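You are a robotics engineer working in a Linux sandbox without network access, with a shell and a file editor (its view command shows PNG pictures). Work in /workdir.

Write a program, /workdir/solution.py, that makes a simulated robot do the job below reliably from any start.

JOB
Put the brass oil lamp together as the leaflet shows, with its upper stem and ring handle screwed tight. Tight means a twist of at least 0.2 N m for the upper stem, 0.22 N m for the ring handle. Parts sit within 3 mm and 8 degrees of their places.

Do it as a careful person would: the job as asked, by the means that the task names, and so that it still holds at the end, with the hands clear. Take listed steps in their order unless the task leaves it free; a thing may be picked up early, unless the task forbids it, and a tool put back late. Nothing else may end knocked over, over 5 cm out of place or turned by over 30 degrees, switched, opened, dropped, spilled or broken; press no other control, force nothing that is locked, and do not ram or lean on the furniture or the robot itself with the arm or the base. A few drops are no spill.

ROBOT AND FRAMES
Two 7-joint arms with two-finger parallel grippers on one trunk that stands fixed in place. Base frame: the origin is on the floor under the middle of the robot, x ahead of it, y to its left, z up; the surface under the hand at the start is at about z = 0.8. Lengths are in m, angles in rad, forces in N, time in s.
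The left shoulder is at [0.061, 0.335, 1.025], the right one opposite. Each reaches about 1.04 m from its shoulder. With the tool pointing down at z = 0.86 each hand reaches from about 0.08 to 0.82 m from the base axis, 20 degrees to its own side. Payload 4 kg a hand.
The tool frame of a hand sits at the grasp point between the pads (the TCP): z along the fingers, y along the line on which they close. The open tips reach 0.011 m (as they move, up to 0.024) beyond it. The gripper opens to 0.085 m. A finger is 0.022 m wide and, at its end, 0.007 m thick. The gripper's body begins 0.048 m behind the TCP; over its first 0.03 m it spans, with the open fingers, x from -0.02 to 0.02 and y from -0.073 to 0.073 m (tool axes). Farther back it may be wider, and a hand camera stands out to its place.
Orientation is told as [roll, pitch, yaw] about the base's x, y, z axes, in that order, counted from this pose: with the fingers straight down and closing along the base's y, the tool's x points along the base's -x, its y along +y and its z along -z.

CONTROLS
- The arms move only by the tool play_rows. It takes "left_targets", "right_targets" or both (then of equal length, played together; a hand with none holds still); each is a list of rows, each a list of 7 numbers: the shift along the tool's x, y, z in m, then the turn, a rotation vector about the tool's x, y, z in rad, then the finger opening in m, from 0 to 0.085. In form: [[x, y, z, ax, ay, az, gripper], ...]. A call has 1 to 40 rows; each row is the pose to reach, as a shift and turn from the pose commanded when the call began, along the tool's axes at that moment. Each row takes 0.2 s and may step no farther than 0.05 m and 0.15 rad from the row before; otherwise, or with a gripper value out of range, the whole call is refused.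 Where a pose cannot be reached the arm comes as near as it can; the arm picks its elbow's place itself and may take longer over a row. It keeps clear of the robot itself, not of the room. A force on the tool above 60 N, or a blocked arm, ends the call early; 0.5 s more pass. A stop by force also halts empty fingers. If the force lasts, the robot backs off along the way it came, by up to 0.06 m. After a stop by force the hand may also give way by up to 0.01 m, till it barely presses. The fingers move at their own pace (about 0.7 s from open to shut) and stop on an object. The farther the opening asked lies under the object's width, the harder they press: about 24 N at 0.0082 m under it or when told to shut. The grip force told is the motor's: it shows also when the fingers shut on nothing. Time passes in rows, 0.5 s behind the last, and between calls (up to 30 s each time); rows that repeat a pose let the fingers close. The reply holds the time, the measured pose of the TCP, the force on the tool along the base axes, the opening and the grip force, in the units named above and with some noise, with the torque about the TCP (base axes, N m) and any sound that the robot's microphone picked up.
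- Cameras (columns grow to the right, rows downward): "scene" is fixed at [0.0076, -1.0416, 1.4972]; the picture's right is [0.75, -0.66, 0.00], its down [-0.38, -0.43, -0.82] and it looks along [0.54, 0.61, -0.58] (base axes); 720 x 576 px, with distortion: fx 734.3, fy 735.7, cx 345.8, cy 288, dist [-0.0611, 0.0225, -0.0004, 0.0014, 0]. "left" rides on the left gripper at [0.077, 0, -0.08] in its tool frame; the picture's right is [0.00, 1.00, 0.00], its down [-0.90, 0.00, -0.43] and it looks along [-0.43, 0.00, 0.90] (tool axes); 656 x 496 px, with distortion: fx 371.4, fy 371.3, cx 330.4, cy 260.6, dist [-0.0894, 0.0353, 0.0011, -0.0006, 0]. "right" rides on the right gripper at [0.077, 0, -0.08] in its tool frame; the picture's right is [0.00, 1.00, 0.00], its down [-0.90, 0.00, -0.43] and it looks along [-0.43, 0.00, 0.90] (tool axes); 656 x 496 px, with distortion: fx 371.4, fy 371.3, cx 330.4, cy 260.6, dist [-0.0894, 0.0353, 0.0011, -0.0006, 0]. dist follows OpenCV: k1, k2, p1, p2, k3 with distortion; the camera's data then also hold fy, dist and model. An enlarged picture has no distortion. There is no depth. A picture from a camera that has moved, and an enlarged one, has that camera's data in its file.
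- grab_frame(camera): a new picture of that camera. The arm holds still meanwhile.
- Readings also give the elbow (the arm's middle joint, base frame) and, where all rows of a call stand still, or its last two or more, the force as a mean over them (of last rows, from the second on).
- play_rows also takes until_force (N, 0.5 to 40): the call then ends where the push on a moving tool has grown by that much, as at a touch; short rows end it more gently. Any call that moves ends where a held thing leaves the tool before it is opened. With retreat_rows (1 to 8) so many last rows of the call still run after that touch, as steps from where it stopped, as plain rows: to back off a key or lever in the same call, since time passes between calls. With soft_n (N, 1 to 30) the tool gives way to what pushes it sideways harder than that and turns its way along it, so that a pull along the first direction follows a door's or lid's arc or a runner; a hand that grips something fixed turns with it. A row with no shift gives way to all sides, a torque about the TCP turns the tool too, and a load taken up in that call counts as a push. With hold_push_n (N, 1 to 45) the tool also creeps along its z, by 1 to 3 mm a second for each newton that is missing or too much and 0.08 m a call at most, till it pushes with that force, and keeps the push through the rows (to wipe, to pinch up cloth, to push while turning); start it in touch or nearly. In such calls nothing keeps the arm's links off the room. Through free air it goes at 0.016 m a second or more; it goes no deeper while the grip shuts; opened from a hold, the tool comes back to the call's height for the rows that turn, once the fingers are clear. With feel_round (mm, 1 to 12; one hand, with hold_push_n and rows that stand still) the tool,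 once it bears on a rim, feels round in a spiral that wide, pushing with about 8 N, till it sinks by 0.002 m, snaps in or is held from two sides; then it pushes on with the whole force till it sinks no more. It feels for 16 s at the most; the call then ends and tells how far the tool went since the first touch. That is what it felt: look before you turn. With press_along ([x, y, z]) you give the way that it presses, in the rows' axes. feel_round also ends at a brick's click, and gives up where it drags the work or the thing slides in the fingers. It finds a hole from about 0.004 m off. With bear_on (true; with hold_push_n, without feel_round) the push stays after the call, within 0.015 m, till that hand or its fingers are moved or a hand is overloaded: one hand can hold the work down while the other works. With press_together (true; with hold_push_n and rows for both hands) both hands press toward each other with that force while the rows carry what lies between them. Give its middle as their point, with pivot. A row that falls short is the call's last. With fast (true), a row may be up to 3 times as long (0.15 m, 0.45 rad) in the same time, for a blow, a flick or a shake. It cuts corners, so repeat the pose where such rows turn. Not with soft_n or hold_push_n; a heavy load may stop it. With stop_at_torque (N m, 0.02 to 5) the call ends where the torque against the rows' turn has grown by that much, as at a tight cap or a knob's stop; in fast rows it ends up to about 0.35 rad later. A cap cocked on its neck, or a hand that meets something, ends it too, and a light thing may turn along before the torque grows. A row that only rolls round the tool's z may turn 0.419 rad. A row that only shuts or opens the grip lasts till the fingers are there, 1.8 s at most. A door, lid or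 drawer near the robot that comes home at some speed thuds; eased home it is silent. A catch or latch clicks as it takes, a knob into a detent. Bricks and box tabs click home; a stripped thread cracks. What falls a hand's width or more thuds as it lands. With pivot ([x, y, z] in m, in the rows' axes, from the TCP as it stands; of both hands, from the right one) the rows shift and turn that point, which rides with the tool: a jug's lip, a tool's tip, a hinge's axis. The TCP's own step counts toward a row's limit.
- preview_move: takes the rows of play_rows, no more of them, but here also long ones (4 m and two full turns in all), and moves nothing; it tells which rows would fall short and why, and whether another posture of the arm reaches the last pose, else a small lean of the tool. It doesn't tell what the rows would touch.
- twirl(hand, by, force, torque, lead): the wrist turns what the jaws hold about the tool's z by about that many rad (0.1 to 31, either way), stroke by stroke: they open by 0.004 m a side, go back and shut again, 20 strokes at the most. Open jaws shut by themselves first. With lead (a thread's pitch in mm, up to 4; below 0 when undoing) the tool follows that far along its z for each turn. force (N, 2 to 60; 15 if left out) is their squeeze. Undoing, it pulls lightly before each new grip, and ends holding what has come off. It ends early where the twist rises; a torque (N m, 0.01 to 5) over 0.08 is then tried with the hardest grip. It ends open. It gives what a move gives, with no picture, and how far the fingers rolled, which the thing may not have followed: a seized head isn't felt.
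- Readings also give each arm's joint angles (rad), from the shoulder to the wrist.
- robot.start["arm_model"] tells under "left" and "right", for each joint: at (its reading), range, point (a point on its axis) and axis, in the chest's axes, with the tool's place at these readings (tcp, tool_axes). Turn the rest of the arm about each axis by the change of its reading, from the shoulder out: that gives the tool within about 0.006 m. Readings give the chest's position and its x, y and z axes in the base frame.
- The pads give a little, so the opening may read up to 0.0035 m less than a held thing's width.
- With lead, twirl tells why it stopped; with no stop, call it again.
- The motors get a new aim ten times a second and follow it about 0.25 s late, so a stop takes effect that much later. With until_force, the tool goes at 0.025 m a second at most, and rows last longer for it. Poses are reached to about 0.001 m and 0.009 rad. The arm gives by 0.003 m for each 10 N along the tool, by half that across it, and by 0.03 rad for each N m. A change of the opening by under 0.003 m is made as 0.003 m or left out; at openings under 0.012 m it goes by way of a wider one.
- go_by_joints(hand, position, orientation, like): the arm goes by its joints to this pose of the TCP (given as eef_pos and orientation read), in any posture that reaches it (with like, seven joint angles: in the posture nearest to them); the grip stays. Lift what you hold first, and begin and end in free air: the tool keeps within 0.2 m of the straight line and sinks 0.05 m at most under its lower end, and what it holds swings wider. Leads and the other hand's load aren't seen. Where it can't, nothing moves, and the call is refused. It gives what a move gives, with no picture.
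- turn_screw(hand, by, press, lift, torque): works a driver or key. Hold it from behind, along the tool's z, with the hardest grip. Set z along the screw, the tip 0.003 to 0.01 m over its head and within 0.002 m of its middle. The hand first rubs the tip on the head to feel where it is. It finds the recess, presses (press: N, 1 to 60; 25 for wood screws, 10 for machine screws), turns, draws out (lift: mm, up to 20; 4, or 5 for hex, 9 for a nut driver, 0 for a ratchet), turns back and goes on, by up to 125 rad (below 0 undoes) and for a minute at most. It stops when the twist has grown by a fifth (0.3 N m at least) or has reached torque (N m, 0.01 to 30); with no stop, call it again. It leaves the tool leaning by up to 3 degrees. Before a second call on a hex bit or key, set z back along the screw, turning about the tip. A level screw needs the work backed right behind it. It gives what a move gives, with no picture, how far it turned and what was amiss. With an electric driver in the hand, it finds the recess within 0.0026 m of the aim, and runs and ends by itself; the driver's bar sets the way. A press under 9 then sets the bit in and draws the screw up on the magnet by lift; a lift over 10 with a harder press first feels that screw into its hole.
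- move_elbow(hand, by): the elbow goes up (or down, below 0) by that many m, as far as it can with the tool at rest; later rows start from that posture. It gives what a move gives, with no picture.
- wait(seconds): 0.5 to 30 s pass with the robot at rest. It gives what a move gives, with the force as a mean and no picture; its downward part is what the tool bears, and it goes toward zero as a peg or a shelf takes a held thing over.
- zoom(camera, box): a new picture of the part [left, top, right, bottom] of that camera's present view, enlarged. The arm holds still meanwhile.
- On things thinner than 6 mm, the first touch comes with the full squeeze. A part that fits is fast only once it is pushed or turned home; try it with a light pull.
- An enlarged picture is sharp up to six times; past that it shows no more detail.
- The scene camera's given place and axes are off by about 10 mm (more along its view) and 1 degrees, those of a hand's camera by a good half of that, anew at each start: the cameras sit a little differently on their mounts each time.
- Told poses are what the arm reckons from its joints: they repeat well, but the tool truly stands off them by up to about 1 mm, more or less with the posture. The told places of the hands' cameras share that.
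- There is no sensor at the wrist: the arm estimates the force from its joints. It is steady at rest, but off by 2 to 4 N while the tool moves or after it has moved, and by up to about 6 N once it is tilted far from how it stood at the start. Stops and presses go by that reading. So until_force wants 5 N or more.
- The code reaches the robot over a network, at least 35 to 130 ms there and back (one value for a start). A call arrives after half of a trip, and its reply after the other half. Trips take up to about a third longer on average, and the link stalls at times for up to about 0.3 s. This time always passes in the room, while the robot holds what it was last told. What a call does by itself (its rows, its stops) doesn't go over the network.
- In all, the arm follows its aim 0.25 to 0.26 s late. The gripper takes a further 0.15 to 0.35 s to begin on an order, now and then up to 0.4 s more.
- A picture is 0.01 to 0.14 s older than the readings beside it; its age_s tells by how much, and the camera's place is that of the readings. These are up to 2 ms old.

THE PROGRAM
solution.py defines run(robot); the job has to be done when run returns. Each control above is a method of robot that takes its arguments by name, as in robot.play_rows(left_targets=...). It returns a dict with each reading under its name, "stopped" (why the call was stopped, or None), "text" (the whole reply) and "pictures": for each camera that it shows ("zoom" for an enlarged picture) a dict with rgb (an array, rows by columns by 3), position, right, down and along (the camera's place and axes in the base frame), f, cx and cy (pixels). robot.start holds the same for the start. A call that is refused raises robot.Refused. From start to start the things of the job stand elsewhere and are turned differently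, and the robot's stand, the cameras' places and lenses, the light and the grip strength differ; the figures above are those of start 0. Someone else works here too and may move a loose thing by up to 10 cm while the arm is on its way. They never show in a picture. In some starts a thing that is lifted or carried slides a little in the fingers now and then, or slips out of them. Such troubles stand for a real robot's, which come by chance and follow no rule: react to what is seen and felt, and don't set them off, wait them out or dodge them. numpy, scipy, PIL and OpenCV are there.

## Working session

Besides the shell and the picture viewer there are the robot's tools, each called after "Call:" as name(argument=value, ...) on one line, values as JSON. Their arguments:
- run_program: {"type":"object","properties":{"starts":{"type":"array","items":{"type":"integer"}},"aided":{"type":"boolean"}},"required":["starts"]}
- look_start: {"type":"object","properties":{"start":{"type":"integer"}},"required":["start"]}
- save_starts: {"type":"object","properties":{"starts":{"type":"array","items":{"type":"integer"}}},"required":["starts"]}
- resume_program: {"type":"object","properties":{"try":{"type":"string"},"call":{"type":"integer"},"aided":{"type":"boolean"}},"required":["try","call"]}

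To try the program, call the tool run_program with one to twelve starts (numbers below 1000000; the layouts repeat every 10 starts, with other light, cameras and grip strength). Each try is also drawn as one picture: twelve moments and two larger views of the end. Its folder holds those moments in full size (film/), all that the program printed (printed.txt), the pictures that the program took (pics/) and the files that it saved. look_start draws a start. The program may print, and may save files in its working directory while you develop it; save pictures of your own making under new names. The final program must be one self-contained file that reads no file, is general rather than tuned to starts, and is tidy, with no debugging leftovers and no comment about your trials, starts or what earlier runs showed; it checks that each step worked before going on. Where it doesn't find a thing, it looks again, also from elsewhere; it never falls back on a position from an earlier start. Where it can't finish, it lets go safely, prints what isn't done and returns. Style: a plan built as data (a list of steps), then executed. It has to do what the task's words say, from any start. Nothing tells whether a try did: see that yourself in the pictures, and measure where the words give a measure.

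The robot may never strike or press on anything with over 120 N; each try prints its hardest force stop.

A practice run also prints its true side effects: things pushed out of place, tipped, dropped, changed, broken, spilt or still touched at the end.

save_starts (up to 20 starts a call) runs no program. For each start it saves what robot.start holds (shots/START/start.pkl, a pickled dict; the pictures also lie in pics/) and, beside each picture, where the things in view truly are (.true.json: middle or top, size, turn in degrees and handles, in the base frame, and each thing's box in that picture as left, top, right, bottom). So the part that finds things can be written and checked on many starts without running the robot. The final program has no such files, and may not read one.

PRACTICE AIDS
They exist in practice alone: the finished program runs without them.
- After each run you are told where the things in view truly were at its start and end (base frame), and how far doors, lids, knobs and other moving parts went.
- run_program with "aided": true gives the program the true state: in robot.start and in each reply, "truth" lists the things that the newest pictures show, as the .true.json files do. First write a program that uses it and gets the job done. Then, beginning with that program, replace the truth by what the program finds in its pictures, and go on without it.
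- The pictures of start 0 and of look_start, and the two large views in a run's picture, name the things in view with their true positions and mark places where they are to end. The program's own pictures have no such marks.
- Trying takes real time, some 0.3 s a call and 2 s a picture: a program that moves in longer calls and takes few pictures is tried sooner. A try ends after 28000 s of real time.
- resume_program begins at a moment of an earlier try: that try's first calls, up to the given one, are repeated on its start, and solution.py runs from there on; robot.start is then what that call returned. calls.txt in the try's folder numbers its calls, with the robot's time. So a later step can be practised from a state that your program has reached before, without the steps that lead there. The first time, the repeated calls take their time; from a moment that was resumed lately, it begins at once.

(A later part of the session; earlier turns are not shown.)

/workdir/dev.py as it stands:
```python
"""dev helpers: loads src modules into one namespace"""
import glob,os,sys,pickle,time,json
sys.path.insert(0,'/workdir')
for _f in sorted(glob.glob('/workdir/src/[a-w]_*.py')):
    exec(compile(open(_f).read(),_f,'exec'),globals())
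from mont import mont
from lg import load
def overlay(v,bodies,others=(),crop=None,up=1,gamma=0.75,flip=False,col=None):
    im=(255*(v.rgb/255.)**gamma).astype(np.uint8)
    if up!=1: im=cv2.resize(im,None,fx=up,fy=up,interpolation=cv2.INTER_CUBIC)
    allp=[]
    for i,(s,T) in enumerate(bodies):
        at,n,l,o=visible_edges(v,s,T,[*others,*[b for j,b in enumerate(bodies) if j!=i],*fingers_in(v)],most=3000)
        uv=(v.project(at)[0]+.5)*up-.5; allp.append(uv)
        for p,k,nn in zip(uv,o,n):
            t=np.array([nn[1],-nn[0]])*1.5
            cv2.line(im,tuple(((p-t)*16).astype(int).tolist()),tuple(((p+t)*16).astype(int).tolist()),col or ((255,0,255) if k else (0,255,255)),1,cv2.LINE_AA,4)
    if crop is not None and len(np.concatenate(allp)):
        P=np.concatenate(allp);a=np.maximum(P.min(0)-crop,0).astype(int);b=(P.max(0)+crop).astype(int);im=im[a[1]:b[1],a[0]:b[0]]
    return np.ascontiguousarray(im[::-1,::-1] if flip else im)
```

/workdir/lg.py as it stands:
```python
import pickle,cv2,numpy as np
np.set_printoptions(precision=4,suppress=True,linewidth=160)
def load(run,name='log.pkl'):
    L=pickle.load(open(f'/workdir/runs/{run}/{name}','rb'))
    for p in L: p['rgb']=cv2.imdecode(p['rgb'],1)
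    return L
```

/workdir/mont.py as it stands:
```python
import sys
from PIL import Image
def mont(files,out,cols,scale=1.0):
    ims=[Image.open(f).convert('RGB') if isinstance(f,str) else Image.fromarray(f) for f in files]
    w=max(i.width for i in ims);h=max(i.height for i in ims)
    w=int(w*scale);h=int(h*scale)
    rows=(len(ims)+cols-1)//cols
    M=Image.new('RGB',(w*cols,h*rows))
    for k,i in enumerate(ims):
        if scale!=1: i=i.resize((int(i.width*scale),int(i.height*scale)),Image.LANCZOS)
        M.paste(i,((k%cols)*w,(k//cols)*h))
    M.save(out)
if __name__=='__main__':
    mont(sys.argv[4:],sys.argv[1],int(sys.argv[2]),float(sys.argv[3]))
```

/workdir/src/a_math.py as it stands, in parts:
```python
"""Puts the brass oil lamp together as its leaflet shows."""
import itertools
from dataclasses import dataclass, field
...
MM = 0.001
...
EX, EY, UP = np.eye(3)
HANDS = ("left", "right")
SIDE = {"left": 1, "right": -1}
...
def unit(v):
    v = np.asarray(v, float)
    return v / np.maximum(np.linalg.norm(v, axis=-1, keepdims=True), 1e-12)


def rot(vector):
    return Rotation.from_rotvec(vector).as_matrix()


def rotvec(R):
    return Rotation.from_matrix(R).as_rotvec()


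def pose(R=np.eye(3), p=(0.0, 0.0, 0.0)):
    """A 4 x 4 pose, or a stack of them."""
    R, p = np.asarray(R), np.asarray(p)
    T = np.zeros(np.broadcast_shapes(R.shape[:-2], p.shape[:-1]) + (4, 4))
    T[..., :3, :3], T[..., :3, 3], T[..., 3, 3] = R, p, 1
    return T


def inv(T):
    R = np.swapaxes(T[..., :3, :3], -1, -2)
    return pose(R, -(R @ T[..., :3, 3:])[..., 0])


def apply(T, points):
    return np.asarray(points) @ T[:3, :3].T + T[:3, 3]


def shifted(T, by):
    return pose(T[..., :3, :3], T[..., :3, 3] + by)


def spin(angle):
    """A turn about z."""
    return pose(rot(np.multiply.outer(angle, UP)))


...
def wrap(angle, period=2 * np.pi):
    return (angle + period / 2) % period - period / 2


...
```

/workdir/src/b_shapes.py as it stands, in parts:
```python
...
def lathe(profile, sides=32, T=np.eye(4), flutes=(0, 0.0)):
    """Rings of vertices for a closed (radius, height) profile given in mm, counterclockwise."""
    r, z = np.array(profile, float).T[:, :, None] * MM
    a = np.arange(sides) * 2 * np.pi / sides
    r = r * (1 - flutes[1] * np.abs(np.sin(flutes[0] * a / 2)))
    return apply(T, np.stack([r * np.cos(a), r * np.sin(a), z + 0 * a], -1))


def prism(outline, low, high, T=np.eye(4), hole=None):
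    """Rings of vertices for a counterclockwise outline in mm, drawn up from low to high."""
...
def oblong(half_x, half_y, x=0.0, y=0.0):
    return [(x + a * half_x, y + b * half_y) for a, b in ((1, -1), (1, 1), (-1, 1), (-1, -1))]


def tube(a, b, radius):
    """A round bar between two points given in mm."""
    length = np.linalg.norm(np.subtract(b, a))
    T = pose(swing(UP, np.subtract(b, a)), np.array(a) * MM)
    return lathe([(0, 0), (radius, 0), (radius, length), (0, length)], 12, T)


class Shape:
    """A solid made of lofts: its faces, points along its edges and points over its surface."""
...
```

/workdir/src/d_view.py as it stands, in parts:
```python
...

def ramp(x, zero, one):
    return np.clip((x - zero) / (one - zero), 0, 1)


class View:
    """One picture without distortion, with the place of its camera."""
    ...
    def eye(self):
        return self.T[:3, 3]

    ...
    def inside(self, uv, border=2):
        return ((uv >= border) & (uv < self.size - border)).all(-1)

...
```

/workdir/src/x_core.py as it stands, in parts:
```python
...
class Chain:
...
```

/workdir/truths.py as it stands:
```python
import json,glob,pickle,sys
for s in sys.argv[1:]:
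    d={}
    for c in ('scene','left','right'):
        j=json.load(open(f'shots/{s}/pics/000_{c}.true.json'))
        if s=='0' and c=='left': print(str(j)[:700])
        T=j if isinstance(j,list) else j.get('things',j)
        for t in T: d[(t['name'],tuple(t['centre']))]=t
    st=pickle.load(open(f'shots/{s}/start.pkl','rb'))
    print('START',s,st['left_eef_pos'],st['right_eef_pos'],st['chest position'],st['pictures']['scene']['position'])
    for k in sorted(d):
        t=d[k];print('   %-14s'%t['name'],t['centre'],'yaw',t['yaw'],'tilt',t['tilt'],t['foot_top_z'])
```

```bash
cd /workdir && python3 truths.py 0 1 2 3 4 5 6 7 8 9 | grep -v -E "tomato|potato|bowl|glass" | cut -c1-150
```

```text
{'time_s': 0.0, 'things': [{'name': 'lamp foot', 'centre': [0.65, -0.06, 0.886], 'size': [0.13, 0.13, 0.172], 'yaw': -90.0, 'tilt': 0, 'foot_top_z': [
START 0 [0.4349, 0.1496, 1.0737] [0.4559, -0.2961, 1.0758] [0.0001, -0.0001, 1.0249] [ 0.0076 -1.0416  1.4972]
   baluster       [0.509, 0.169, 0.833] yaw -5.0 tilt 0 [0.814, 0.852]
   brass bead     [0.478, 0.046, 0.814] yaw -65.0 tilt 56 [0.795, 0.832]
   drip pan       [0.675, 0.24, 0.822] yaw -90.0 tilt 0 [0.814, 0.83]
   fluted collar  [0.646, -0.362, 0.82] yaw 92.0 tilt 0 [0.814, 0.826]
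   font lid       [0.535, -0.095, 0.81] yaw -62.0 tilt 0 [0.8, 0.82]
   lamp foot      [0.65, -0.06, 0.886] yaw -90.0 tilt 0 [0.8, 0.972]
   lamp shade     [0.7, -0.295, 0.85] yaw 0.0 tilt 0 [0.814, 0.887]
   lamp shade     [0.7, -0.22, 0.85] yaw 0.0 tilt 0 [0.814, 0.887]
   oil font       [0.66, 0.11, 0.834] yaw -45.0 tilt 0 [0.814, 0.854]
   ring handle    [0.565, -0.351, 0.822] yaw -12.0 tilt 101 [0.805, 0.839]
   shade bar      [0.53, -0.261, 0.822] yaw 30.0 tilt 0 [0.814, 0.83]
   upper stem     [0.708, -0.39, 0.826] yaw 56.0 tilt 92 [0.806, 0.846]
   wick holder    [0.52, 0.22, 0.822] yaw -90.0 tilt 0 [0.804, 0.84]
   wick holder    [0.52, 0.27, 0.822] yaw -90.0 tilt 0 [0.804, 0.84]
   wick holder    [0.57, 0.22, 0.822] yaw -90.0 tilt 0 [0.804, 0.84]
   wick holder    [0.57, 0.27, 0.822] yaw -90.0 tilt 0 [0.804, 0.84]
START 1 [0.4148, 0.1981, 1.0734] [0.4193, -0.1892, 1.1109] [-0.0002, 0.0, 1.0246] [ 1.1521 -1.0023  1.4907]
   baluster       [0.585, 0.2, 0.833] yaw -90.0 tilt 0 [0.814, 0.852]
   brass bead     [0.562, 0.123, 0.823] yaw -165.0 tilt 0 [0.814, 0.832]
   drip pan       [0.68, 0.355, 0.821] yaw -96.0 tilt 19 [0.794, 0.847]
   fluted collar  [0.659, -0.338, 0.82] yaw -157.0 tilt 0 [0.814, 0.826]
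   font lid       [0.605, -0.135, 0.824] yaw 150.0 tilt 0 [0.814, 0.834]
   lamp foot      [0.7, -0.01, 0.886] yaw -90.0 tilt 0 [0.8, 0.972]
   lamp shade     [0.748, -0.256, 0.85] yaw -3.0 tilt 0 [0.814, 0.887]
   lamp shade     [0.752, -0.181, 0.85] yaw -3.0 tilt 0 [0.814, 0.887]
   oil font       [0.71, 0.16, 0.834] yaw -45.0 tilt 0 [0.814, 0.854]
   ring handle    [0.711, -0.265, 0.822] yaw -39.0 tilt 101 [0.805, 0.839]
   shade bar      [0.666, -0.207, 0.822] yaw -93.0 tilt 0 [0.814, 0.83]
   upper stem     [0.567, -0.24, 0.826] yaw 90.0 tilt 92 [0.807, 0.845]
   wick holder    [0.556, 0.382, 0.808] yaw 177.0 tilt 90 [0.796, 0.819]
   wick holder    [0.57, 0.27, 0.822] yaw -90.0 tilt 0 [0.804, 0.84]
   wick holder    [0.57, 0.32, 0.822] yaw -90.0 tilt 0 [0.804, 0.84]
   wick holder    [0.62, 0.27, 0.822] yaw -90.0 tilt 0 [0.804, 0.84]
START 2 [0.421, 0.1832, 1.1349] [0.4032, -0.221, 1.1439] [0.0001, -0.0, 1.0247] [-0.3753 -0.9547  2.3046]
   baluster       [0.546, 0.218, 0.833] yaw -37.0 tilt 0 [0.814, 0.852]
   brass bead     [0.541, 0.101, 0.823] yaw -112.0 tilt 0 [0.814, 0.832]
   drip pan       [0.724, 0.28, 0.822] yaw -91.0 tilt 0 [0.814, 0.83]
   fluted collar  [0.705, -0.304, 0.82] yaw -6.0 tilt 0 [0.814, 0.826]
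   font lid       [0.643, -0.223, 0.824] yaw 75.0 tilt 0 [0.814, 0.834]
   lamp foot      [0.712, -0.027, 0.886] yaw -88.0 tilt 0 [0.8, 0.972]
   lamp shade     [0.75, -0.245, 0.85] yaw 0.0 tilt 0 [0.814, 0.887]
   lamp shade     [0.75, -0.17, 0.85] yaw 0.0 tilt 0 [0.814, 0.887]
   oil font       [0.708, 0.15, 0.834] yaw -46.0 tilt 0 [0.814, 0.854]
   ring handle    [0.692, -0.16, 0.822] yaw -4.0 tilt 101 [0.805, 0.839]
   shade bar      [0.605, -0.043, 0.808] yaw 65.0 tilt 0 [0.8, 0.816]
   upper stem     [0.836, -0.203, 0.812] yaw -169.0 tilt 92 [0.792, 0.832]
   wick holder    [0.547, 0.374, 0.808] yaw -177.0 tilt 90 [0.798, 0.818]
   wick holder    [0.569, 0.261, 0.822] yaw -91.0 tilt 0 [0.804, 0.84]
   wick holder    [0.619, 0.261, 0.822] yaw -91.0 tilt 0 [0.804, 0.84]
   wick holder    [0.619, 0.311, 0.822] yaw -91.0 tilt 0 [0.804, 0.84]
START 3 [0.435, 0.1478, 1.1049] [0.4492, -0.3047, 1.0583] [0.0, -0.0002, 1.0248] [-0.0863 -1.0055  1.3766]
   baluster       [0.516, 0.234, 0.833] yaw -18.0 tilt 0 [0.814, 0.852]
   brass bead     [0.535, 0.135, 0.823] yaw -90.0 tilt 0 [0.814, 0.832]
   drip pan       [0.669, 0.339, 0.822] yaw 178.0 tilt 0 [0.814, 0.83]
   fluted collar  [0.621, -0.394, 0.806] yaw 36.0 tilt 180 [0.8, 0.812]
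   font lid       [0.525, -0.146, 0.824] yaw -67.0 tilt 0 [0.814, 0.834]
   lamp foot      [0.674, -0.021, 0.886] yaw -91.0 tilt 0 [0.8, 0.972]
   lamp shade     [0.7, -0.245, 0.85] yaw 0.0 tilt 0 [0.814, 0.887]
   lamp shade     [0.7, -0.17, 0.85] yaw 0.0 tilt 0 [0.814, 0.887]
   oil font       [0.666, 0.174, 0.834] yaw 91.0 tilt 0 [0.814, 0.854]
   ring handle    [0.559, -0.344, 0.821] yaw 13.0 tilt 103 [0.803, 0.84]
   shade bar      [0.615, -0.2, 0.822] yaw -90.0 tilt 0 [0.814, 0.83]
   upper stem     [0.736, -0.348, 0.828] yaw -33.0 tilt 65 [0.8, 0.856]
   wick holder    [0.482, 0.176, 0.818] yaw 76.0 tilt 0 [0.8, 0.836]
   wick holder    [0.52, 0.32, 0.822] yaw -90.0 tilt 0 [0.804, 0.84]
   wick holder    [0.539, 0.081, 0.818] yaw -64.0 tilt 0 [0.8, 0.836]
   wick holder    [0.55, 0.359, 0.818] yaw 25.0 tilt 0 [0.8, 0.836]
START 4 [0.4317, 0.1587, 1.0759] [0.4682, -0.2762, 1.0565] [-0.0, -0.0, 1.0248] [ 0.1056 -1.121   1.3459]
   baluster       [0.544, 0.227, 0.833] yaw -55.0 tilt 0 [0.814, 0.852]
   brass bead     [0.554, 0.136, 0.823] yaw -3.0 tilt 0 [0.814, 0.832]
   drip pan       [0.725, 0.24, 0.822] yaw -90.0 tilt 0 [0.814, 0.83]
   fluted collar  [0.578, -0.378, 0.82] yaw -52.0 tilt 0 [0.814, 0.826]
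   font lid       [0.585, -0.205, 0.824] yaw -90.0 tilt 0 [0.814, 0.834]
   lamp foot      [0.699, -0.064, 0.886] yaw -92.0 tilt 0 [0.8, 0.972]
   lamp shade     [0.75, -0.295, 0.85] yaw 0.0 tilt 0 [0.814, 0.887]
   lamp shade     [0.75, -0.22, 0.85] yaw 0.0 tilt 0 [0.814, 0.887]
   oil font       [0.71, 0.11, 0.834] yaw -45.0 tilt 0 [0.814, 0.854]
   ring handle    [0.639, -0.388, 0.822] yaw -136.0 tilt 101 [0.805, 0.839]
   shade bar      [0.659, -0.288, 0.822] yaw -178.0 tilt 0 [0.814, 0.83]
   upper stem     [0.785, -0.186, 0.826] yaw -169.0 tilt 92 [0.808, 0.844]
   wick holder    [0.564, 0.31, 0.818] yaw -158.0 tilt 0 [0.8, 0.836]
   wick holder    [0.57, 0.27, 0.822] yaw -90.0 tilt 0 [0.804, 0.84]
   wick holder    [0.62, 0.22, 0.822] yaw -90.0 tilt 0 [0.804, 0.84]
   wick holder    [0.62, 0.27, 0.822] yaw -90.0 tilt 0 [0.804, 0.84]
START 5 [0.4708, 0.2712, 1.0914] [0.4371, -0.1417, 1.0806] [-0.0002, 0.0, 1.0247] [ 0.0149 -0.8964  1.4861]
   baluster       [0.497, 0.307, 0.833] yaw -112.0 tilt 0 [0.814, 0.852]
   brass bead     [0.493, 0.247, 0.823] yaw 118.0 tilt 0 [0.814, 0.832]
   drip pan       [0.675, 0.39, 0.822] yaw -90.0 tilt 0 [0.814, 0.83]
   fluted collar  [0.562, -0.04, 0.82] yaw -2.0 tilt 0 [0.814, 0.826]
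   font lid       [0.652, -0.049, 0.824] yaw -100.0 tilt 0 [0.814, 0.834]
   lamp foot      [0.645, 0.08, 0.886] yaw -89.0 tilt 0 [0.8, 0.972]
   lamp shade     [0.7, -0.145, 0.85] yaw 0.0 tilt 0 [0.814, 0.887]
   lamp shade     [0.7, -0.07, 0.85] yaw 0.0 tilt 0 [0.814, 0.887]
   oil font       [0.66, 0.26, 0.834] yaw -45.0 tilt 0 [0.814, 0.854]
   ring handle    [0.545, -0.21, 0.842] yaw -90.0 tilt 0 [0.814, 0.869]
   shade bar      [0.6, -0.169, 0.822] yaw 81.0 tilt 0 [0.814, 0.83]
   upper stem     [0.501, -0.211, 0.826] yaw -66.0 tilt 93 [0.807, 0.844]
   wick holder    [0.503, 0.46, 0.818] yaw -167.0 tilt 0 [0.8, 0.836]
   wick holder    [0.52, 0.37, 0.822] yaw -90.0 tilt 0 [0.804, 0.84]
   wick holder    [0.52, 0.42, 0.822] yaw -90.0 tilt 0 [0.804, 0.84]
   wick holder    [0.57, 0.37, 0.822] yaw -90.0 tilt 0 [0.804, 0.84]
START 6 [0.4898, 0.2358, 1.0558] [0.4088, -0.2102, 1.0956] [0.0002, -0.0, 1.0249] [-0.0065 -0.7576  2.0861]
   baluster       [0.585, 0.25, 0.833] yaw -90.0 tilt 0 [0.814, 0.852]
   brass bead     [0.558, 0.171, 0.823] yaw -17.0 tilt 0 [0.814, 0.832]
   drip pan       [0.725, 0.34, 0.822] yaw -90.0 tilt 0 [0.814, 0.83]
   fluted collar  [0.615, -0.123, 0.82] yaw -20.0 tilt 0 [0.814, 0.826]
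   font lid       [0.585, -0.041, 0.818] yaw 131.0 tilt 18 [0.796, 0.84]
   lamp foot      [0.7, 0.04, 0.886] yaw -90.0 tilt 0 [0.8, 0.972]
   lamp shade     [0.75, -0.195, 0.85] yaw 0.0 tilt 0 [0.814, 0.887]
   lamp shade     [0.75, -0.12, 0.85] yaw 0.0 tilt 0 [0.814, 0.887]
   oil font       [0.71, 0.21, 0.834] yaw -45.0 tilt 0 [0.814, 0.854]
   ring handle    [0.694, -0.277, 0.822] yaw -94.0 tilt 101 [0.805, 0.839]
   shade bar      [0.703, -0.145, 0.822] yaw 102.0 tilt 0 [0.814, 0.83]
   upper stem     [0.774, -0.291, 0.826] yaw 78.0 tilt 92 [0.807, 0.845]
   wick holder    [0.531, 0.264, 0.818] yaw 39.0 tilt 0 [0.8, 0.836]
   wick holder    [0.532, 0.325, 0.818] yaw -82.0 tilt 0 [0.8, 0.836]
   wick holder    [0.566, 0.43, 0.808] yaw -1.0 tilt 90 [0.798, 0.818]
   wick holder    [0.62, 0.32, 0.822] yaw -90.0 tilt 0 [0.804, 0.84]
START 7 [0.431, 0.1614, 1.1236] [0.422, -0.1827, 1.1488] [-0.0001, -0.0001, 1.0248] [ 0.1414 -1.0109  1.5392]
   baluster       [0.566, 0.268, 0.833] yaw -139.0 tilt 0 [0.814, 0.852]
   brass bead     [0.542, 0.172, 0.823] yaw -68.0 tilt 0 [0.814, 0.832]
   drip pan       [0.728, 0.341, 0.822] yaw -26.0 tilt 0 [0.814, 0.83]
   fluted collar  [0.724, -0.123, 0.82] yaw 168.0 tilt 0 [0.814, 0.826]
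   font lid       [0.688, -0.202, 0.824] yaw -107.0 tilt 0 [0.814, 0.834]
   lamp foot      [0.65, -0.017, 0.886] yaw -88.0 tilt 0 [0.8, 0.972]
   lamp shade     [0.756, -0.169, 0.85] yaw 0.0 tilt 0 [0.814, 0.887]
   lamp shade     [0.757, -0.244, 0.85] yaw 0.0 tilt 0 [0.814, 0.887]
   oil font       [0.71, 0.16, 0.834] yaw -45.0 tilt 0 [0.814, 0.854]
   ring handle    [0.603, -0.367, 0.817] yaw 57.0 tilt 115 [0.786, 0.847]
   shade bar      [0.678, -0.295, 0.822] yaw -172.0 tilt 0 [0.814, 0.83]
   upper stem     [0.786, -0.379, 0.812] yaw -79.0 tilt 92 [0.794, 0.83]
   wick holder    [0.532, 0.354, 0.818] yaw 102.0 tilt 0 [0.8, 0.836]
   wick holder    [0.57, 0.32, 0.822] yaw -90.0 tilt 0 [0.804, 0.84]
   wick holder    [0.58, 0.082, 0.818] yaw -76.0 tilt 0 [0.8, 0.836]
   wick holder    [0.62, 0.32, 0.822] yaw -90.0 tilt 0 [0.804, 0.84]
START 8 [0.4043, 0.2203, 1.1436] [0.4357, -0.1456, 1.0857] [-0.0, 0.0001, 1.0249] [-0.566   0.8361  2.0374]
   baluster       [0.584, 0.309, 0.833] yaw 70.0 tilt 0 [0.814, 0.852]
   brass bead     [0.532, 0.236, 0.823] yaw -162.0 tilt 0 [0.814, 0.832]
   drip pan       [0.717, 0.381, 0.822] yaw -94.0 tilt 0 [0.814, 0.83]
   fluted collar  [0.604, -0.269, 0.811] yaw 127.0 tilt 57 [0.793, 0.83]
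   font lid       [0.609, -0.136, 0.824] yaw 97.0 tilt 0 [0.814, 0.834]
   lamp foot      [0.69, 0.073, 0.886] yaw -91.0 tilt 0 [0.8, 0.972]
   lamp shade     [0.75, -0.145, 0.85] yaw 0.0 tilt 0 [0.814, 0.887]
   lamp shade     [0.75, -0.07, 0.85] yaw 0.0 tilt 0 [0.814, 0.887]
   oil font       [0.698, 0.228, 0.834] yaw -3.0 tilt 0 [0.814, 0.854]
   ring handle    [0.665, -0.228, 0.822] yaw -77.0 tilt 101 [0.805, 0.839]
   shade bar      [0.58, -0.029, 0.822] yaw 84.0 tilt 0 [0.814, 0.83]
   upper stem     [0.784, -0.226, 0.828] yaw -33.0 tilt 65 [0.8, 0.856]
   wick holder    [0.561, 0.371, 0.822] yaw -94.0 tilt 0 [0.804, 0.84]
   wick holder    [0.565, 0.421, 0.822] yaw -94.0 tilt 0 [0.804, 0.84]
   wick holder    [0.611, 0.368, 0.822] yaw -94.0 tilt 0 [0.804, 0.84]
   wick holder    [0.615, 0.418, 0.822] yaw -94.0 tilt 0 [0.804, 0.84]
START 9 [0.412, 0.2047, 1.146] [0.4301, -0.1627, 1.1208] [0.0, 0.0, 1.0247] [ 1.0766 -0.6604  1.7754]
   baluster       [0.509, 0.254, 0.833] yaw 113.0 tilt 0 [0.814, 0.852]
   brass bead     [0.524, 0.19, 0.823] yaw 115.0 tilt 0 [0.814, 0.832]
   drip pan       [0.675, 0.34, 0.822] yaw -90.0 tilt 0 [0.814, 0.83]
   fluted collar  [0.588, -0.322, 0.81] yaw 85.0 tilt 30 [0.797, 0.823]
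   font lid       [0.53, -0.075, 0.824] yaw 36.0 tilt 0 [0.814, 0.834]
   lamp foot      [0.686, 0.033, 0.886] yaw -84.0 tilt 0 [0.8, 0.972]
   lamp shade     [0.7, -0.195, 0.85] yaw 0.0 tilt 0 [0.814, 0.887]
   lamp shade     [0.7, -0.12, 0.85] yaw 0.0 tilt 0 [0.814, 0.887]
   oil font       [0.66, 0.21, 0.834] yaw -45.0 tilt 0 [0.814, 0.854]
   ring handle    [0.646, -0.248, 0.822] yaw 175.0 tilt 101 [0.805, 0.839]
   shade bar      [0.655, -0.146, 0.822] yaw -94.0 tilt 0 [0.814, 0.83]
   upper stem     [0.776, -0.191, 0.812] yaw -7.0 tilt 92 [0.793, 0.831]
   wick holder    [0.482, 0.348, 0.818] yaw -110.0 tilt 0 [0.8, 0.836]
   wick holder    [0.52, 0.32, 0.822] yaw -90.0 tilt 0 [0.804, 0.84]
   wick holder    [0.57, 0.32, 0.822] yaw -90.0 tilt 0 [0.804, 0.84]
   wick holder    [0.57, 0.37, 0.822] yaw -90.0 tilt 0 [0.804, 0.84]
```

View /workdir/start0/pics/000_scene.png

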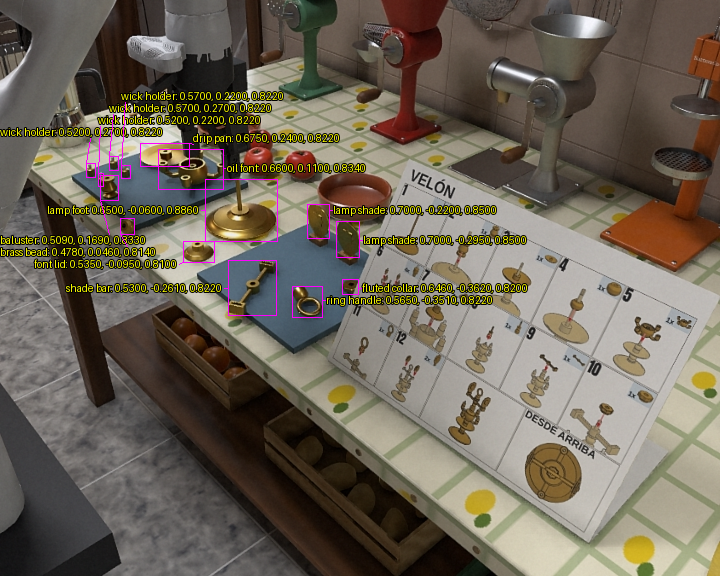

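```bash
cd /workdir && python3 - <<'E'
import pickle,numpy as np
np.set_printoptions(precision=4,suppress=True,linewidth=160)
st=pickle.load(open('shots/0/start.pkl','rb'))
print(st.keys())
for h in ('left','right'):
    m=st['arm_model'][h]; print(h,m.keys()); print(np.array(m['range']).T)
import sys; sys.path.insert(0,'src')
from x_core import *
c=Chain(st['arm_model']['left'],np.eye(4)); print(c.axes,c.points,c.home,c.sign)
c=Chain(st['arm_model']['right'],np.eye(4)); print(c.axes,c.points,c.home,c.sign)
print(st['text'][:1500])
E
cut -c1-170 runs/005_start0/calls.txt | head -24; cat runs/008_start0/printed.txt | cut -c1-400 | tail -22
```

```text
dict_keys(['stopped', 'text', 'time', 'left_eef_pos', 'left_orientation', 'left_force', 'left_moment', 'left_finger_gap', 'left_finger_force', 'left_joint angles', 'left_elbow', 'right_eef_pos', 'right_orientation', 'right_force', 'right_moment', 'right_finger_gap', 'right_finger_force', 'right_joint angles', 'right_elbow', 'chest position', 'chest axes', 'pictures', 'arm_model'])
left dict_keys(['at', 'range', 'point', 'axis', 'slides', 'tcp', 'tool_axes'])
[[-3.0543 -2.1991 -3.0543  0.0349 -3.0543 -2.042  -3.0543]
 [ 3.0543  2.1991  3.0543  2.5307  3.0543  2.042   3.0543]]
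right dict_keys(['at', 'range', 'point', 'axis', 'slides', 'tcp', 'tool_axes'])
[[-3.0543 -2.1991 -3.0543  0.0349 -3.0543 -2.042  -3.0543]
 [ 3.0543  2.1991  3.0543  2.5307  3.0543  2.042   3.0543]]
[[ 0.      0.     -1.    ]
 [-0.      1.      0.    ]
 [-0.0001  0.      1.    ]
 [-0.      1.     -0.0001]
 [-0.      0.0001  1.    ]
 [ 0.      1.     -0.0001]
 [ 0.0001  0.0001  1.    ]] [[ 0.06    0.33   -0.1284]
 [ 0.06    0.3354  0.    ]
 [ 0.0599  0.3418  0.2103]
 [ 0.06    0.3354  0.4207]
 [ 0.06    0.329   0.6291]
 [ 0.06    0.3289  0.735 ]
 [ 0.0599  0.3287  0.9025]] [[-1.     -0.      0.0001  0.0599]
 [ 0.     -1.      0.0001  0.3287]
 [ 0.0001  0.0001  1.      1.0445]
 [ 0.      0.      0.      1.    ]] [-1.  1.  1.  1.  1.  1.  1.]
[[ 0.      0.      1.    ]
 [ 0.      1.      0.    ]
 [-0.0001  0.     -1.    ]
 [ 0.      1.     -0.0001]
 [-0.0001 -0.0001 -1.    ]
 [ 0.0001  1.     -0.0001]
 [-0.     -0.0001 -1.    ]] [[ 0.06   -0.33   -0.1284]
 [ 0.0599 -0.3354  0.    ]
 [ 0.06   -0.3417  0.2105]
 [ 0.06   -0.3353  0.4208]
 [ 0.06   -0.329   0.6293]
 [ 0.06   -0.3287  0.7352]
 [ 0.0601 -0.3286  0.9026]] [[-1.     -0.0001  0.      0.0601]
 [ 0.0001 -1.      0.0001 -0.3286]
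 [ 0.      0.0001  1.      1.0447]
 [ 0.      0.      0.      1.    ]] [ 1.  1. -1.  1. -1.  1. -1.]
time: 0.0
left_eef_pos: [0.4349, 0.1496, 1.0737]
left_orientation: [0.0, 0.0, 0.0]
left_force: [0.0, 0.0, 0.0]
left_moment: [0.0, 0.0, 0.0]
left_finger_gap: 0.0851
left_finger_force: 0.0
left_joint angles: [0.145, 0.281, -0.407, 1.463, 0.112, 1.421, 2.587]
left_elbow: [0.1739, 0.319, 1.43]
right_eef_pos: [0.4559, -0.2961, 1.0758]
right_orientation: [0.0, 0.0, -0.002]
right_force: [0.0, 0.0, 0.0]
right_moment: [0.0, 0.0, 0.0]
right_finger_gap: 0.0851
right_finger_force: 0.0
right_joint angles: [-0.775, 0.574, -1.463, 1.497, 0.572, 1.573, 2.475]
right_elbow: [0.2121, -0.4939, 1.3809]
chest position: [0.0001, -0.0001, 1.0249]
chest axes: [[1.0, -0.0004, 0.0], [0.0004, 1.0, 0.0], [0.0, 0.0, 1.0]]
1 1.2 s play_rows
2 7.8 s go_by_joints
3 9.0 s play_rows
4 17.4 s go_by_joints
5 19.2 s go_by_joints
6 19.3 s grab_frame
7 22.1 s go_by_joints
8 22.2 s grab_frame
9 26.3 s go_by_joints
10 26.4 s grab_frame
11 28.4 s go_by_joints
12 28.6 s grab_frame
13 30.4 s go_by_joints
14 30.5 s grab_frame
15 36.4 s go_by_joints
16 36.5 s grab_frame
17 38.3 s go_by_joints
18 38.4 s grab_frame
19 49.8 s go_by_joints
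20 49.9 s grab_frame
21 57.3 s go_by_joints
22 57.4 s grab_frame
23 62.1 s go_by_joints
24 63.9 s go_by_joints
[-0.703  0.25  -1.382  1.541  0.532  1.22  -0.728] [0.1281, -0.4009, 1.434] [ 0.45565095 -0.05151593  1.18888274]
[[ 0.24  0.52  0.4   2.17 -1.84  1.91  2.61]
 [-2.9  -0.52 -2.75  2.17  1.3  -1.91 -0.53]
 [-0.35  0.52 -0.4   2.17 -1.74  1.53  2.7 ]
 [ 2.8  -0.52  2.75  2.17  1.4  -1.53 -0.44]
 [ 2.56 -0.6   2.41  2.17 -1.7   1.34  2.73]
 [-0.73  0.71 -0.99  2.17  1.47 -1.15 -0.39]
 [-0.83  0.84 -1.2   2.17 -1.63  0.95  2.77]
 [ 2.31 -0.84  1.95  2.17  1.51 -0.95 -0.37]
 [ 2.26 -0.98  1.78  2.17 -1.6   0.76  2.78]
 [-0.9   1.12 -1.51  2.17  1.59 -0.56 -0.36]
 [-0.9   1.27 -1.65  2.17 -1.49  0.37  2.76]
 [ 2.24 -1.27  1.49  2.17  1.65 -0.37 -0.38]
 [ 2.26 -1.41  1.36  2.17 -1.34  0.17  2.65]]
{'stopped': None, 'text': 'every row is in reach', 'every row is in reach': '', 'truth': [{'name': 'lamp foot', 'centre': [0.65, -0.06, 0.886], 'size': [0.13, 0.13, 0.172], 'yaw': -90.0, 'tilt': 0, 'foot_top_z': [0.8, 0.972]}, {'name': 'baluster', 'centre': [0.509, 0.169, 0.833], 'size': [0.033, 0.033, 0.038], 'yaw': -5.0, 'tilt': 0, 'foot_top_z': [0.814, 0.852]}, {'name': 'drip pan', 'centre': [0
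[-1.372  0.396 -2.049  1.88   0.606  0.719 -0.634] [0.0771, -0.487, 1.415] 21.1
[-1.365  0.634 -2.007  2.143  0.801  0.209 -0.518] [0.096, -0.572, 1.3671] 22.6
[-1.143  0.871 -1.714  2.262  1.03  -0.258 -0.284] [0.1801, -0.6239, 1.3009] 24.0
[-0.867  1.342 -1.663  2.145  1.689 -0.302 -0.374] [0.3148, -0.6491, 1.126] 25.9
0 [0.1, 0.0, 1.7, 1.6, 1.6, 3.1, 3.0, 3.0, 3.0, 3.0, 2.0, 2.4, 0.9, 1.0, 1.1, 0.1]
1 [1.4, 1.4, 1.4, 2.1, 3.0, 2.9, 2.9, 4.2, 3.5, 2.9, 2.8, 2.9, 1.8, 1.9, 0.3, 0.4]
2 [0.0, 1.2, 1.1, 1.1, 2.0, 1.9, 3.1, 3.1, 3.1, 3.1, 1.6, 1.7, 0.9, 1.0, 1.0, 0.0]
```

```bash
cd /workdir && cat > src/c_parts.py <<'E'


# ---------------------------------------------------------------- the lamp's parts, in mm, each standing upright

@dataclass(eq=False)
class Kind:
    """A sort of part.

    grips: (width, closing, spots), the last being (across, height) of the places that pads touch;
    closing lists the headings of the closing line, or is None where any will do.
    turns: how many turns about its axis look alike, 0 for a round part.
    """
    name: str
    shape: Shape
    grips: list
    turns: int = 0
    flips: bool = False
    count: int = 1

    @property
    def height(self):
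        return self.shape.high[2]


def band(low, high, across=0.0):
    return [(across, z) for z in np.linspace(low, high, 5)]


def font_lofts():
    lofts = [lathe([(4.3, 0), (14, 0), (23.6, 5.7), (27.7, 16), (26.6, 24), (25.3, 40), (21.8, 40), (21.8, 6),
                    (7.1, 6), (7.1, 34.3), (4.3, 34.3)])]
    for quarter in spin(np.arange(4) * np.pi / 2):
        lofts += [apply(quarter, loft) for loft in (
            tube((24, 0, 13.9), (42.5, 0, 13.2), 4.7), tube((42.5, 0, 13.2), (55.5, 0, 21), 4.7),
            lathe([(0, 20.9), (5.9, 20.9), (9.1, 25.3), (9.1, 40), (5.3, 40), (5.3, 29), (0, 29)], 20,
                  pose(p=CUP_RADIUS * EX)))]
    return lofts


def bar_lofts():
    lofts = [lathe([(4.3, 0), (10.4, 0), (10.4, 16), (4.3, 16)])]
    for x in (SLOT_RADIUS / MM, -SLOT_RADIUS / MM):
        lofts += [prism(oblong(21.9, 2.9, np.sign(x) * 30.9), 4.7, 11.3),
                  prism(oblong(5.4, 12.5, x), 0, 16, hole=oblong(2.6, 8.6, x))]
    return lofts


def ring_lofts():
    around = np.arange(16) * np.pi / 8
    return [lathe([(4, 0), (11, 0), (11, 11.5), (6, 17.9), (0, 17.9), (0, 10), (4, 10)], 24),
            lathe(np.c_[16 + 3.2 * np.cos(around), 3.2 * np.sin(around)], 32, pose(rot(EX * np.pi / 2), UP * 34.7 * MM))]


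def shade_lofts():
    half = [(8.1, 13.8), (23.6, 28), (26.8, 49.1), (20.4, 65.6)]
    on_edge = pose(np.array([[0.0, 0, 1], [1, 0, 0], [0, 1, 0]]))
    return [prism(half + [(0, 73.3)] + [(-y, z) for y, z in half[::-1]], -1, 1, on_edge),
            prism(oblong(7.7, 6.9, 0, 6.9), -2, 2, on_edge)]


CUP_RADIUS, SLOT_RADIUS = 58 * MM, 58 * MM
FOOT_SEAT, STEM_SEAT, WICK_SEAT, SHADE_SEAT = 28 * MM, 40.3 * MM, 30 * MM, 2.2 * MM
DIAGONALS = (45, 135, 225, 315)

FOOT = Kind("lamp foot", Shape(lathe(
    [(0, 0), (65, 0), (65, 3.7), (64.1, 6.3), (51.9, 12.9), (23, 20), (15.8, 23.4), (16.1, 26.1), (16.1, 27.6),
     (3.9, 27.6), (3.9, 171), (3.1, 172), (0, 172)], 48)), [(7.8, None, band(z, z + 24)) for z in (60, 100, 138)])
BALUSTER = Kind("baluster", Shape(lathe(
    [(4.5, 0), (14, 0), (14, 3.8), (9.2, 7), (14.9, 14.9), (14.9, 17.7), (9.8, 31.9), (13.1, 33.9), (13.1, 38),
     (4.5, 38)])), [(29.8, None, band(13, 19))])
PAN = Kind("drip pan", Shape(lathe(
    [(4.4, 0), (30, 0), (54.2, 6.5), (54.2, 8), (52.7, 8), (30, 2.5), (12.1, 2.5), (12.1, 16), (4.4, 16)], 48)),
    [(24.2, None, band(7, 16))])
BEAD = Kind("brass bead", Shape(lathe([(4.6, 0), (8.7, 0), (13.5, 5.3), (13.5, 12.7), (8.7, 18), (4.6, 18)])),
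            [(27, None, band(6, 12))], flips=True)
FONT = Kind("oil font", Shape(*font_lofts()), [(55.4, DIAGONALS, band(15, 24))], turns=4)
WICK = Kind("wick holder", Shape(lathe(
    [(0, 0), (4.5, 0), (4.5, 10), (7.9, 10), (7.9, 25.8), (3.5, 29), (3.2, 36), (0, 36)], 24)),
    [(15.8, None, band(13, 25))], count=4)
LID = Kind("font lid", Shape(lathe([(4.5, 0), (26, 0), (26, 2.8), (20.2, 7.7), (10, 10), (10, 20), (4.5, 20)])),
           [(20, None, band(12, 20))])
STEM = Kind("upper stem", Shape(lathe(
    [(4, 0), (13.1, 0), (13.1, 16.4), (7.1, 20.3), (10.4, 28), (6.8, 34.3), (11.9, 37.4), (11.9, 40.3), (3.8, 40.3),
     (3.8, 74.5), (3.3, 76), (0, 76), (0, 12), (4, 12)], 24)), [(26.2, None, band(4, 16))])
BAR = Kind("shade bar", Shape(*bar_lofts()), [(20.8, (90, 270), band(3, 15))], turns=2)
COLLAR = Kind("fluted collar", Shape(
    lathe([(5, 3.6), (13, 3.6), (14.5, 4.2), (14.5, 10.5), (13, 12), (5, 12)], 32, flutes=(8, 0.107)),
    lathe([(5, 0), (10, 0), (10, 3.6), (5, 3.6)])), [(27.6, None, band(4.5, 10.5))], turns=8)
RING = Kind("ring handle", Shape(*ring_lofts()), [(22, None, band(2, 11))], turns=2)
SHADE = Kind("lamp shade", Shape(*shade_lofts()), [(2, (0, 180), band(z, z + 12)) for z in (42, 56)], turns=2, count=2)
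KINDS = (FOOT, FONT, PAN, BAR, SHADE, LID, STEM, RING, BALUSTER, BEAD, COLLAR, WICK)


@dataclass(eq=False)
class Thing:
    kind: Kind
    T: np.ndarray
    mounted: bool = False

    @property
    def body(self):
        return self.kind.shape, self.T

    @property
    def middle(self):
        return apply(self.T, self.kind.shape.middle)


# ---------------------------------------------------------------- the gripper, in its tool frame

CAMERA = pose(rot(rotvec(np.array([[0, -0.9026, -0.4305], [1, 0, 0], [0, -0.4305, 0.9026]]))), (0.077, 0.0, -0.081))
WIDE_OPEN = 0.085


def fingertip(gap):
    """How far beyond the TCP the fingers reach."""
    return np.sqrt(0.05706 ** 2 - (0.0375 - (WIDE_OPEN - gap) / 2) ** 2) - 0.032


def gripper_boxes(gap):
    """Lower and upper corners of boxes that hold the half of the hand at positive y."""
    tip, y = fingertip(gap) / MM, gap / 2 / MM
    boxes = [((-11, y, tip - 38), (11, y + 7.5, tip)),
             ((-8, y, tip - 38), (8, y + 13.5, tip - 12)),
             ((-14, y + 1, tip - 58), (14, y + 32, tip - 36)),
             ((-20, min(y + 1, 7 + y / 3), -48), (20, y + 22, tip - 42)),
             ((-21, -75, -82), (21, 75, -47)),
             ((-54, -30, -122), (0, 30, -78)),
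             ((0, -25, -120), (97, 25, -77)),
             ((0, -50, -165), (93, 50, -130)),
             ((-46, -46, -330), (46, 46, -82))]
    return np.moveaxis(np.array(boxes, np.float32), 1, 0) * MM


@functools.cache
def finger_shape(gap_mm):
    low, high = gripper_boxes(gap_mm * MM)[:, :3] / MM
    return Shape(*[prism(oblong((b[0] - a[0]) / 2 + 1.5, (b[1] - a[1]) / 2 + 0.7, 0, side * (a[1] + b[1]) / 2), a[2], b[2] + 1.5)
                   for a, b in zip(low, high) for side in (1, -1)])


def fingers_in(view):
    """The fingers that stand in a hand camera's own picture."""
    return [(finger_shape(round(view.gap / MM)), view.tool)]


def hand_room(tools, gap, points, most=30 * MM):
    """For each tool pose, how far the hand stays from the nearest of these points; below zero if it is inside."""
    low, high = gripper_boxes(gap)
    room = np.full(len(tools), most)
    points = points.astype(np.float32)
    for first in range(0, len(tools), 40):
        T = tools[first:first + 40].astype(np.float32)
        local = (points - T[:, None, :3, 3]) @ T[:, :3, :3]
        local[..., 1] = np.abs(local[..., 1])
        k, n = np.nonzero(((local > low.min(0) - most) & (local < high.max(0) + most)).all(-1))
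        out = np.maximum(low - local[k, n, None], local[k, n, None] - high)
        distance = np.sqrt((np.maximum(out, 0) ** 2).sum(-1)) + np.minimum(out.max(-1), 0)
        np.minimum.at(room, first + k, distance.min(-1, initial=most))
    return room


def hand_corners(gap):
    """Corners and edge middles of the hand's boxes."""
    low, high = gripper_boxes(gap)
    mix = np.array(list(itertools.product((0, 1), (0, 1), (0, 0.5, 1))))
    half = (low[:, None] + (high - low)[:, None] * mix).reshape(-1, 3)
    return np.concatenate([half, half * (1, -1, 1)])
E
sed -i 's/^import itertools/import functools\nimport itertools/' src/a_math.py
cat > src/f_chain.py <<'E'


# ---------------------------------------------------------------- an arm's kinematics

def euler_zyz(R):
    """Both sets of z-y-z angles of rotations, along a new next to last axis."""
    a, c = np.arctan2(R[..., 1, 2], R[..., 0, 2]), np.arctan2(R[..., 2, 1], -R[..., 2, 0])
    b = np.arccos(np.clip(R[..., 2, 2], -1, 1))
    return np.stack([np.stack([a, b, c], -1), np.stack([a + np.pi, -b, c + np.pi], -1)], -2)


class Chain:
    """Seven joints: a shoulder and a wrist of three each, with an elbow between."""
    SWIVELS = np.linspace(-0.6, 1.2, 7)

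    def __init__(self, model, chest, side):
        T = np.eye(4)
        axes, points = [], []
        for axis, point, angle in zip(unit(model["axis"]), np.array(model["point"]), model["at"]):
            axes.append(T[:3, :3] @ axis)
            points.append(apply(T, point))
            T = T @ pose(p=point) @ pose(rot(-angle * axis)) @ pose(p=-point)
        self.home = T @ pose(rot(rotvec(np.array(model["tool_axes"]).T)), model["tcp"])
        self.axes, self.points, self.chest, self.side = np.array(axes), np.array(points), chest, side
        self.limit = np.array(model["range"])
        self.upper, self.fore, self.hand = np.diff([*self.points[[1, 3, 5], 2], self.home[2, 3]])
        self.shoulder = np.array([*self.points[0, :2], self.points[1, 2]])

    def forward(self, q):
        """Tool poses, joint axes and points on them for a stack of postures."""
        R, t = np.tile(self.chest[:3, :3], (len(q), 1, 1)), np.tile(self.chest[:3, 3], (len(q), 1))
        turns = rot((q[..., None] * self.axes).reshape(-1, 3)).reshape(-1, 7, 3, 3)
        axes, points = np.empty((2, len(q), 7, 3))
        for j in range(7):
            axes[:, j], points[:, j] = R @ self.axes[j], R @ self.points[j] + t
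            R = R @ turns[:, j]
            t = points[:, j] - R @ self.points[j]
        return pose(R, t) @ self.home, axes, points

    def strain(self, q):
        """How awkward postures are; endless beyond the joints' ranges."""
        spare = np.minimum(q - self.limit[:, 0], self.limit[:, 1] - q)
        cost = (ramp(spare, 0.7, 0.1) ** 2).sum(-1) + 0.4 * ramp(np.abs(q[..., 5]), 0.4, 0.1)
        cost += 0.03 * (q[..., [0, 2, 4, 6]] ** 2).sum(-1)
        return np.where((spare > (0.1, 0.1, 0.1, 0.22, 0.1, 0.1, 0.1)).all(-1), cost, np.inf)

    def postures(self, tools):
        """For each tool pose, postures that reach it to a few mm, and how awkward each is."""
        T = inv(self.chest) @ tools
        wrist = T[:, :3, 3] - self.hand * T[:, :3, 2] - self.shoulder
        along = unit(wrist)[:, None]
        bend = np.arccos(np.clip(((wrist ** 2).sum(1) - self.upper ** 2 - self.fore ** 2) / (2 * self.upper * self.fore), -1, 1))
        lift = np.arctan2(self.fore * np.sin(bend), self.upper + self.fore * np.cos(bend))[:, None, None]
        above = unit(UP - along * along[..., 2:])
        out = np.cos(self.SWIVELS)[:, None] * above + np.sin(self.SWIVELS)[:, None] * self.side * np.cross(above, along)
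        z, y = np.cos(lift) * along + np.sin(lift) * out, np.cross(out, along)
        upper = np.stack([np.cross(y, z), y, z], -1)
        fore = upper @ rot(np.outer(bend, EY))[:, None]
        q = np.empty((len(T), len(self.SWIVELS), 2, 2, 7))
        q[..., :3], q[..., 3] = euler_zyz(upper)[:, :, :, None], bend[:, None, None, None]
        q[..., 4:] = euler_zyz(np.swapaxes(fore, -1, -2) @ (T[:, :3, :3] @ self.home[:3, :3].T)[:, None])[:, :, None]
        q = wrap(q * np.sign(self.axes.sum(1)))
        cost = self.strain(q) + 0.35 * (self.SWIVELS[:, None, None] - 0.3) ** 2
        return q.reshape(len(T), -1, 7), cost.reshape(len(T), -1)

    def follow(self, q, tools):
        """The postures that take the tool through these poses with least motion, or None if it falls short."""
        path = []
        for goal in tools:
            for _ in range(14):
                (T,), (axes,), (points,) = self.forward(q[None])
                error = np.r_[goal[:3, 3] - T[:3, 3], 0.3 * rotvec(goal[:3, :3] @ T[:3, :3].T)]
                if np.linalg.norm(error) < 0.3 * MM:
                    break
                J = np.c_[np.cross(axes, T[:3, 3] - points), 0.3 * axes].T
                step = J.T @ np.linalg.solve(J @ J.T + 5e-5 * np.eye(6), error)
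                q = q + step * min(1, 0.3 / np.abs(step).max())
            else:
                return None
            if (q < self.limit[:, 0] + 0.04).any() or (q > self.limit[:, 1] - 0.04).any():
                return None
            path.append(q)
        return np.array(path)

    def spine(self, q):
        """Points along the upper arm and the forearm for a stack of postures."""
        shoulder, elbow, wrist = np.moveaxis(self.forward(q)[2][:, [1, 3, 5], None], 1, 0)
        share = np.linspace(0, 1, 8)[:, None]
        return np.concatenate([shoulder + (elbow - shoulder) * share[3:], elbow + (wrist - elbow) * share[1:]], 1)
E
python3 - <<'E'
import re
s=open('/workdir/src/d_view.py').read()
r='''def ramp(x, zero, one):
    return np.clip((x - zero) / (one - zero), 0, 1)


'''
s=s.replace(r,''); open('/workdir/src/d_view.py','w').write(s)
s=open('/workdir/src/a_math.py').read()
s=s.replace('def rot(vector):',r+'def rot(vector):'); open('/workdir/src/a_math.py','w').write(s)
E
cat > tmp/t1.py <<'E'
from dev import *
st=pickle.load(open('shots/0/start.pkl','rb'))
chest=pose(np.array(st['chest axes']).T,st['chest position'])
for h in HANDS:
    c=Chain(st['arm_model'][h],chest,SIDE[h]); q=np.array(st[h+'_joint angles'])
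    T=c.forward(q[None])[0]; print(T[0,:3,3],st[h+'_eef_pos'])
    t=time.time();Q,cost=c.postures(np.tile(T,(1000,1,1)));print(time.time()-t)
    k=np.argsort(cost[0])[:4]; print(Q[0,k],cost[0,k]); print(c.forward(Q[0,k])[0][:,:3,3],c.forward(Q[0,k])[2][:,3])
    t=time.time();print(c.follow(q,[shifted(T[0],UP*-.02*i) for i in range(6)])[-1],time.time()-t)
t=time.time();print(hand_room(np.tile(np.eye(4),(200,1,1)),.03,np.random.rand(3000,3)*.4-.1)[:2],time.time()-t)
E
python3 -m tmp.t1
```

```text
[0.4348 0.15   1.074 ] [0.4349, 0.1496, 1.0737]
0.015017986297607422
[[-0.1153  0.3209 -0.7886  1.4738  0.2283  1.442   2.4643]
 [-0.3479  0.4672 -1.2513  1.4738  0.4429  1.5175  2.2477]
 [-0.4036  0.6352 -1.5461  1.4738  0.6367  1.6353  2.0518]
 [ 0.4478  0.2528  0.      1.4738  0.0009  1.4157  2.6935]] [0.2641 0.3251 0.58   0.5899]
[[0.4258 0.1515 1.0769]
 [0.4217 0.1534 1.0795]
 [0.4206 0.1563 1.0816]
 [0.4343 0.1489 1.074 ]] [[0.187  0.3518 1.4256]
 [0.23   0.4017 1.4033]
 [0.2806 0.4364 1.3674]
 [0.1575 0.2892 1.4322]]
[ 0.154   0.3562 -0.3952  1.6972  0.1506  1.1187  2.5485] 0.004290103912353516
[ 0.4561 -0.2959  1.0767] [0.4559, -0.2961, 1.0758]
0.011007070541381836
[[-0.7902  0.4441 -1.3332  1.5247  0.4331  1.5096  2.5942]
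 [-0.8249  0.6183 -1.6071  1.5247  0.6209  1.628   2.3916]
 [-0.8249  0.6183 -1.6071  1.5247 -2.5207 -1.628  -0.75  ]
 [ 2.3514 -0.4441  1.8084  1.5247  0.4331  1.5096  2.5942]] [0.5489 0.638  0.7354 0.7408]
[[ 0.4418 -0.2938  1.082 ]
 [ 0.4398 -0.2963  1.084 ]
 [ 0.4404 -0.2969  1.084 ]
 [ 0.4585 -0.2773  1.0821]] [[ 0.1759 -0.4619  1.4076]
 [ 0.2131 -0.5137  1.3715]
 [ 0.2131 -0.5137  1.3715]
 [ 0.1925 -0.4453  1.4076]]
[-0.7507  0.665  -1.3744  1.7336  0.6764  1.3206  2.3729] 0.0037949085235595703
[-0.0157 -0.0157] 0.09733700752258301
```

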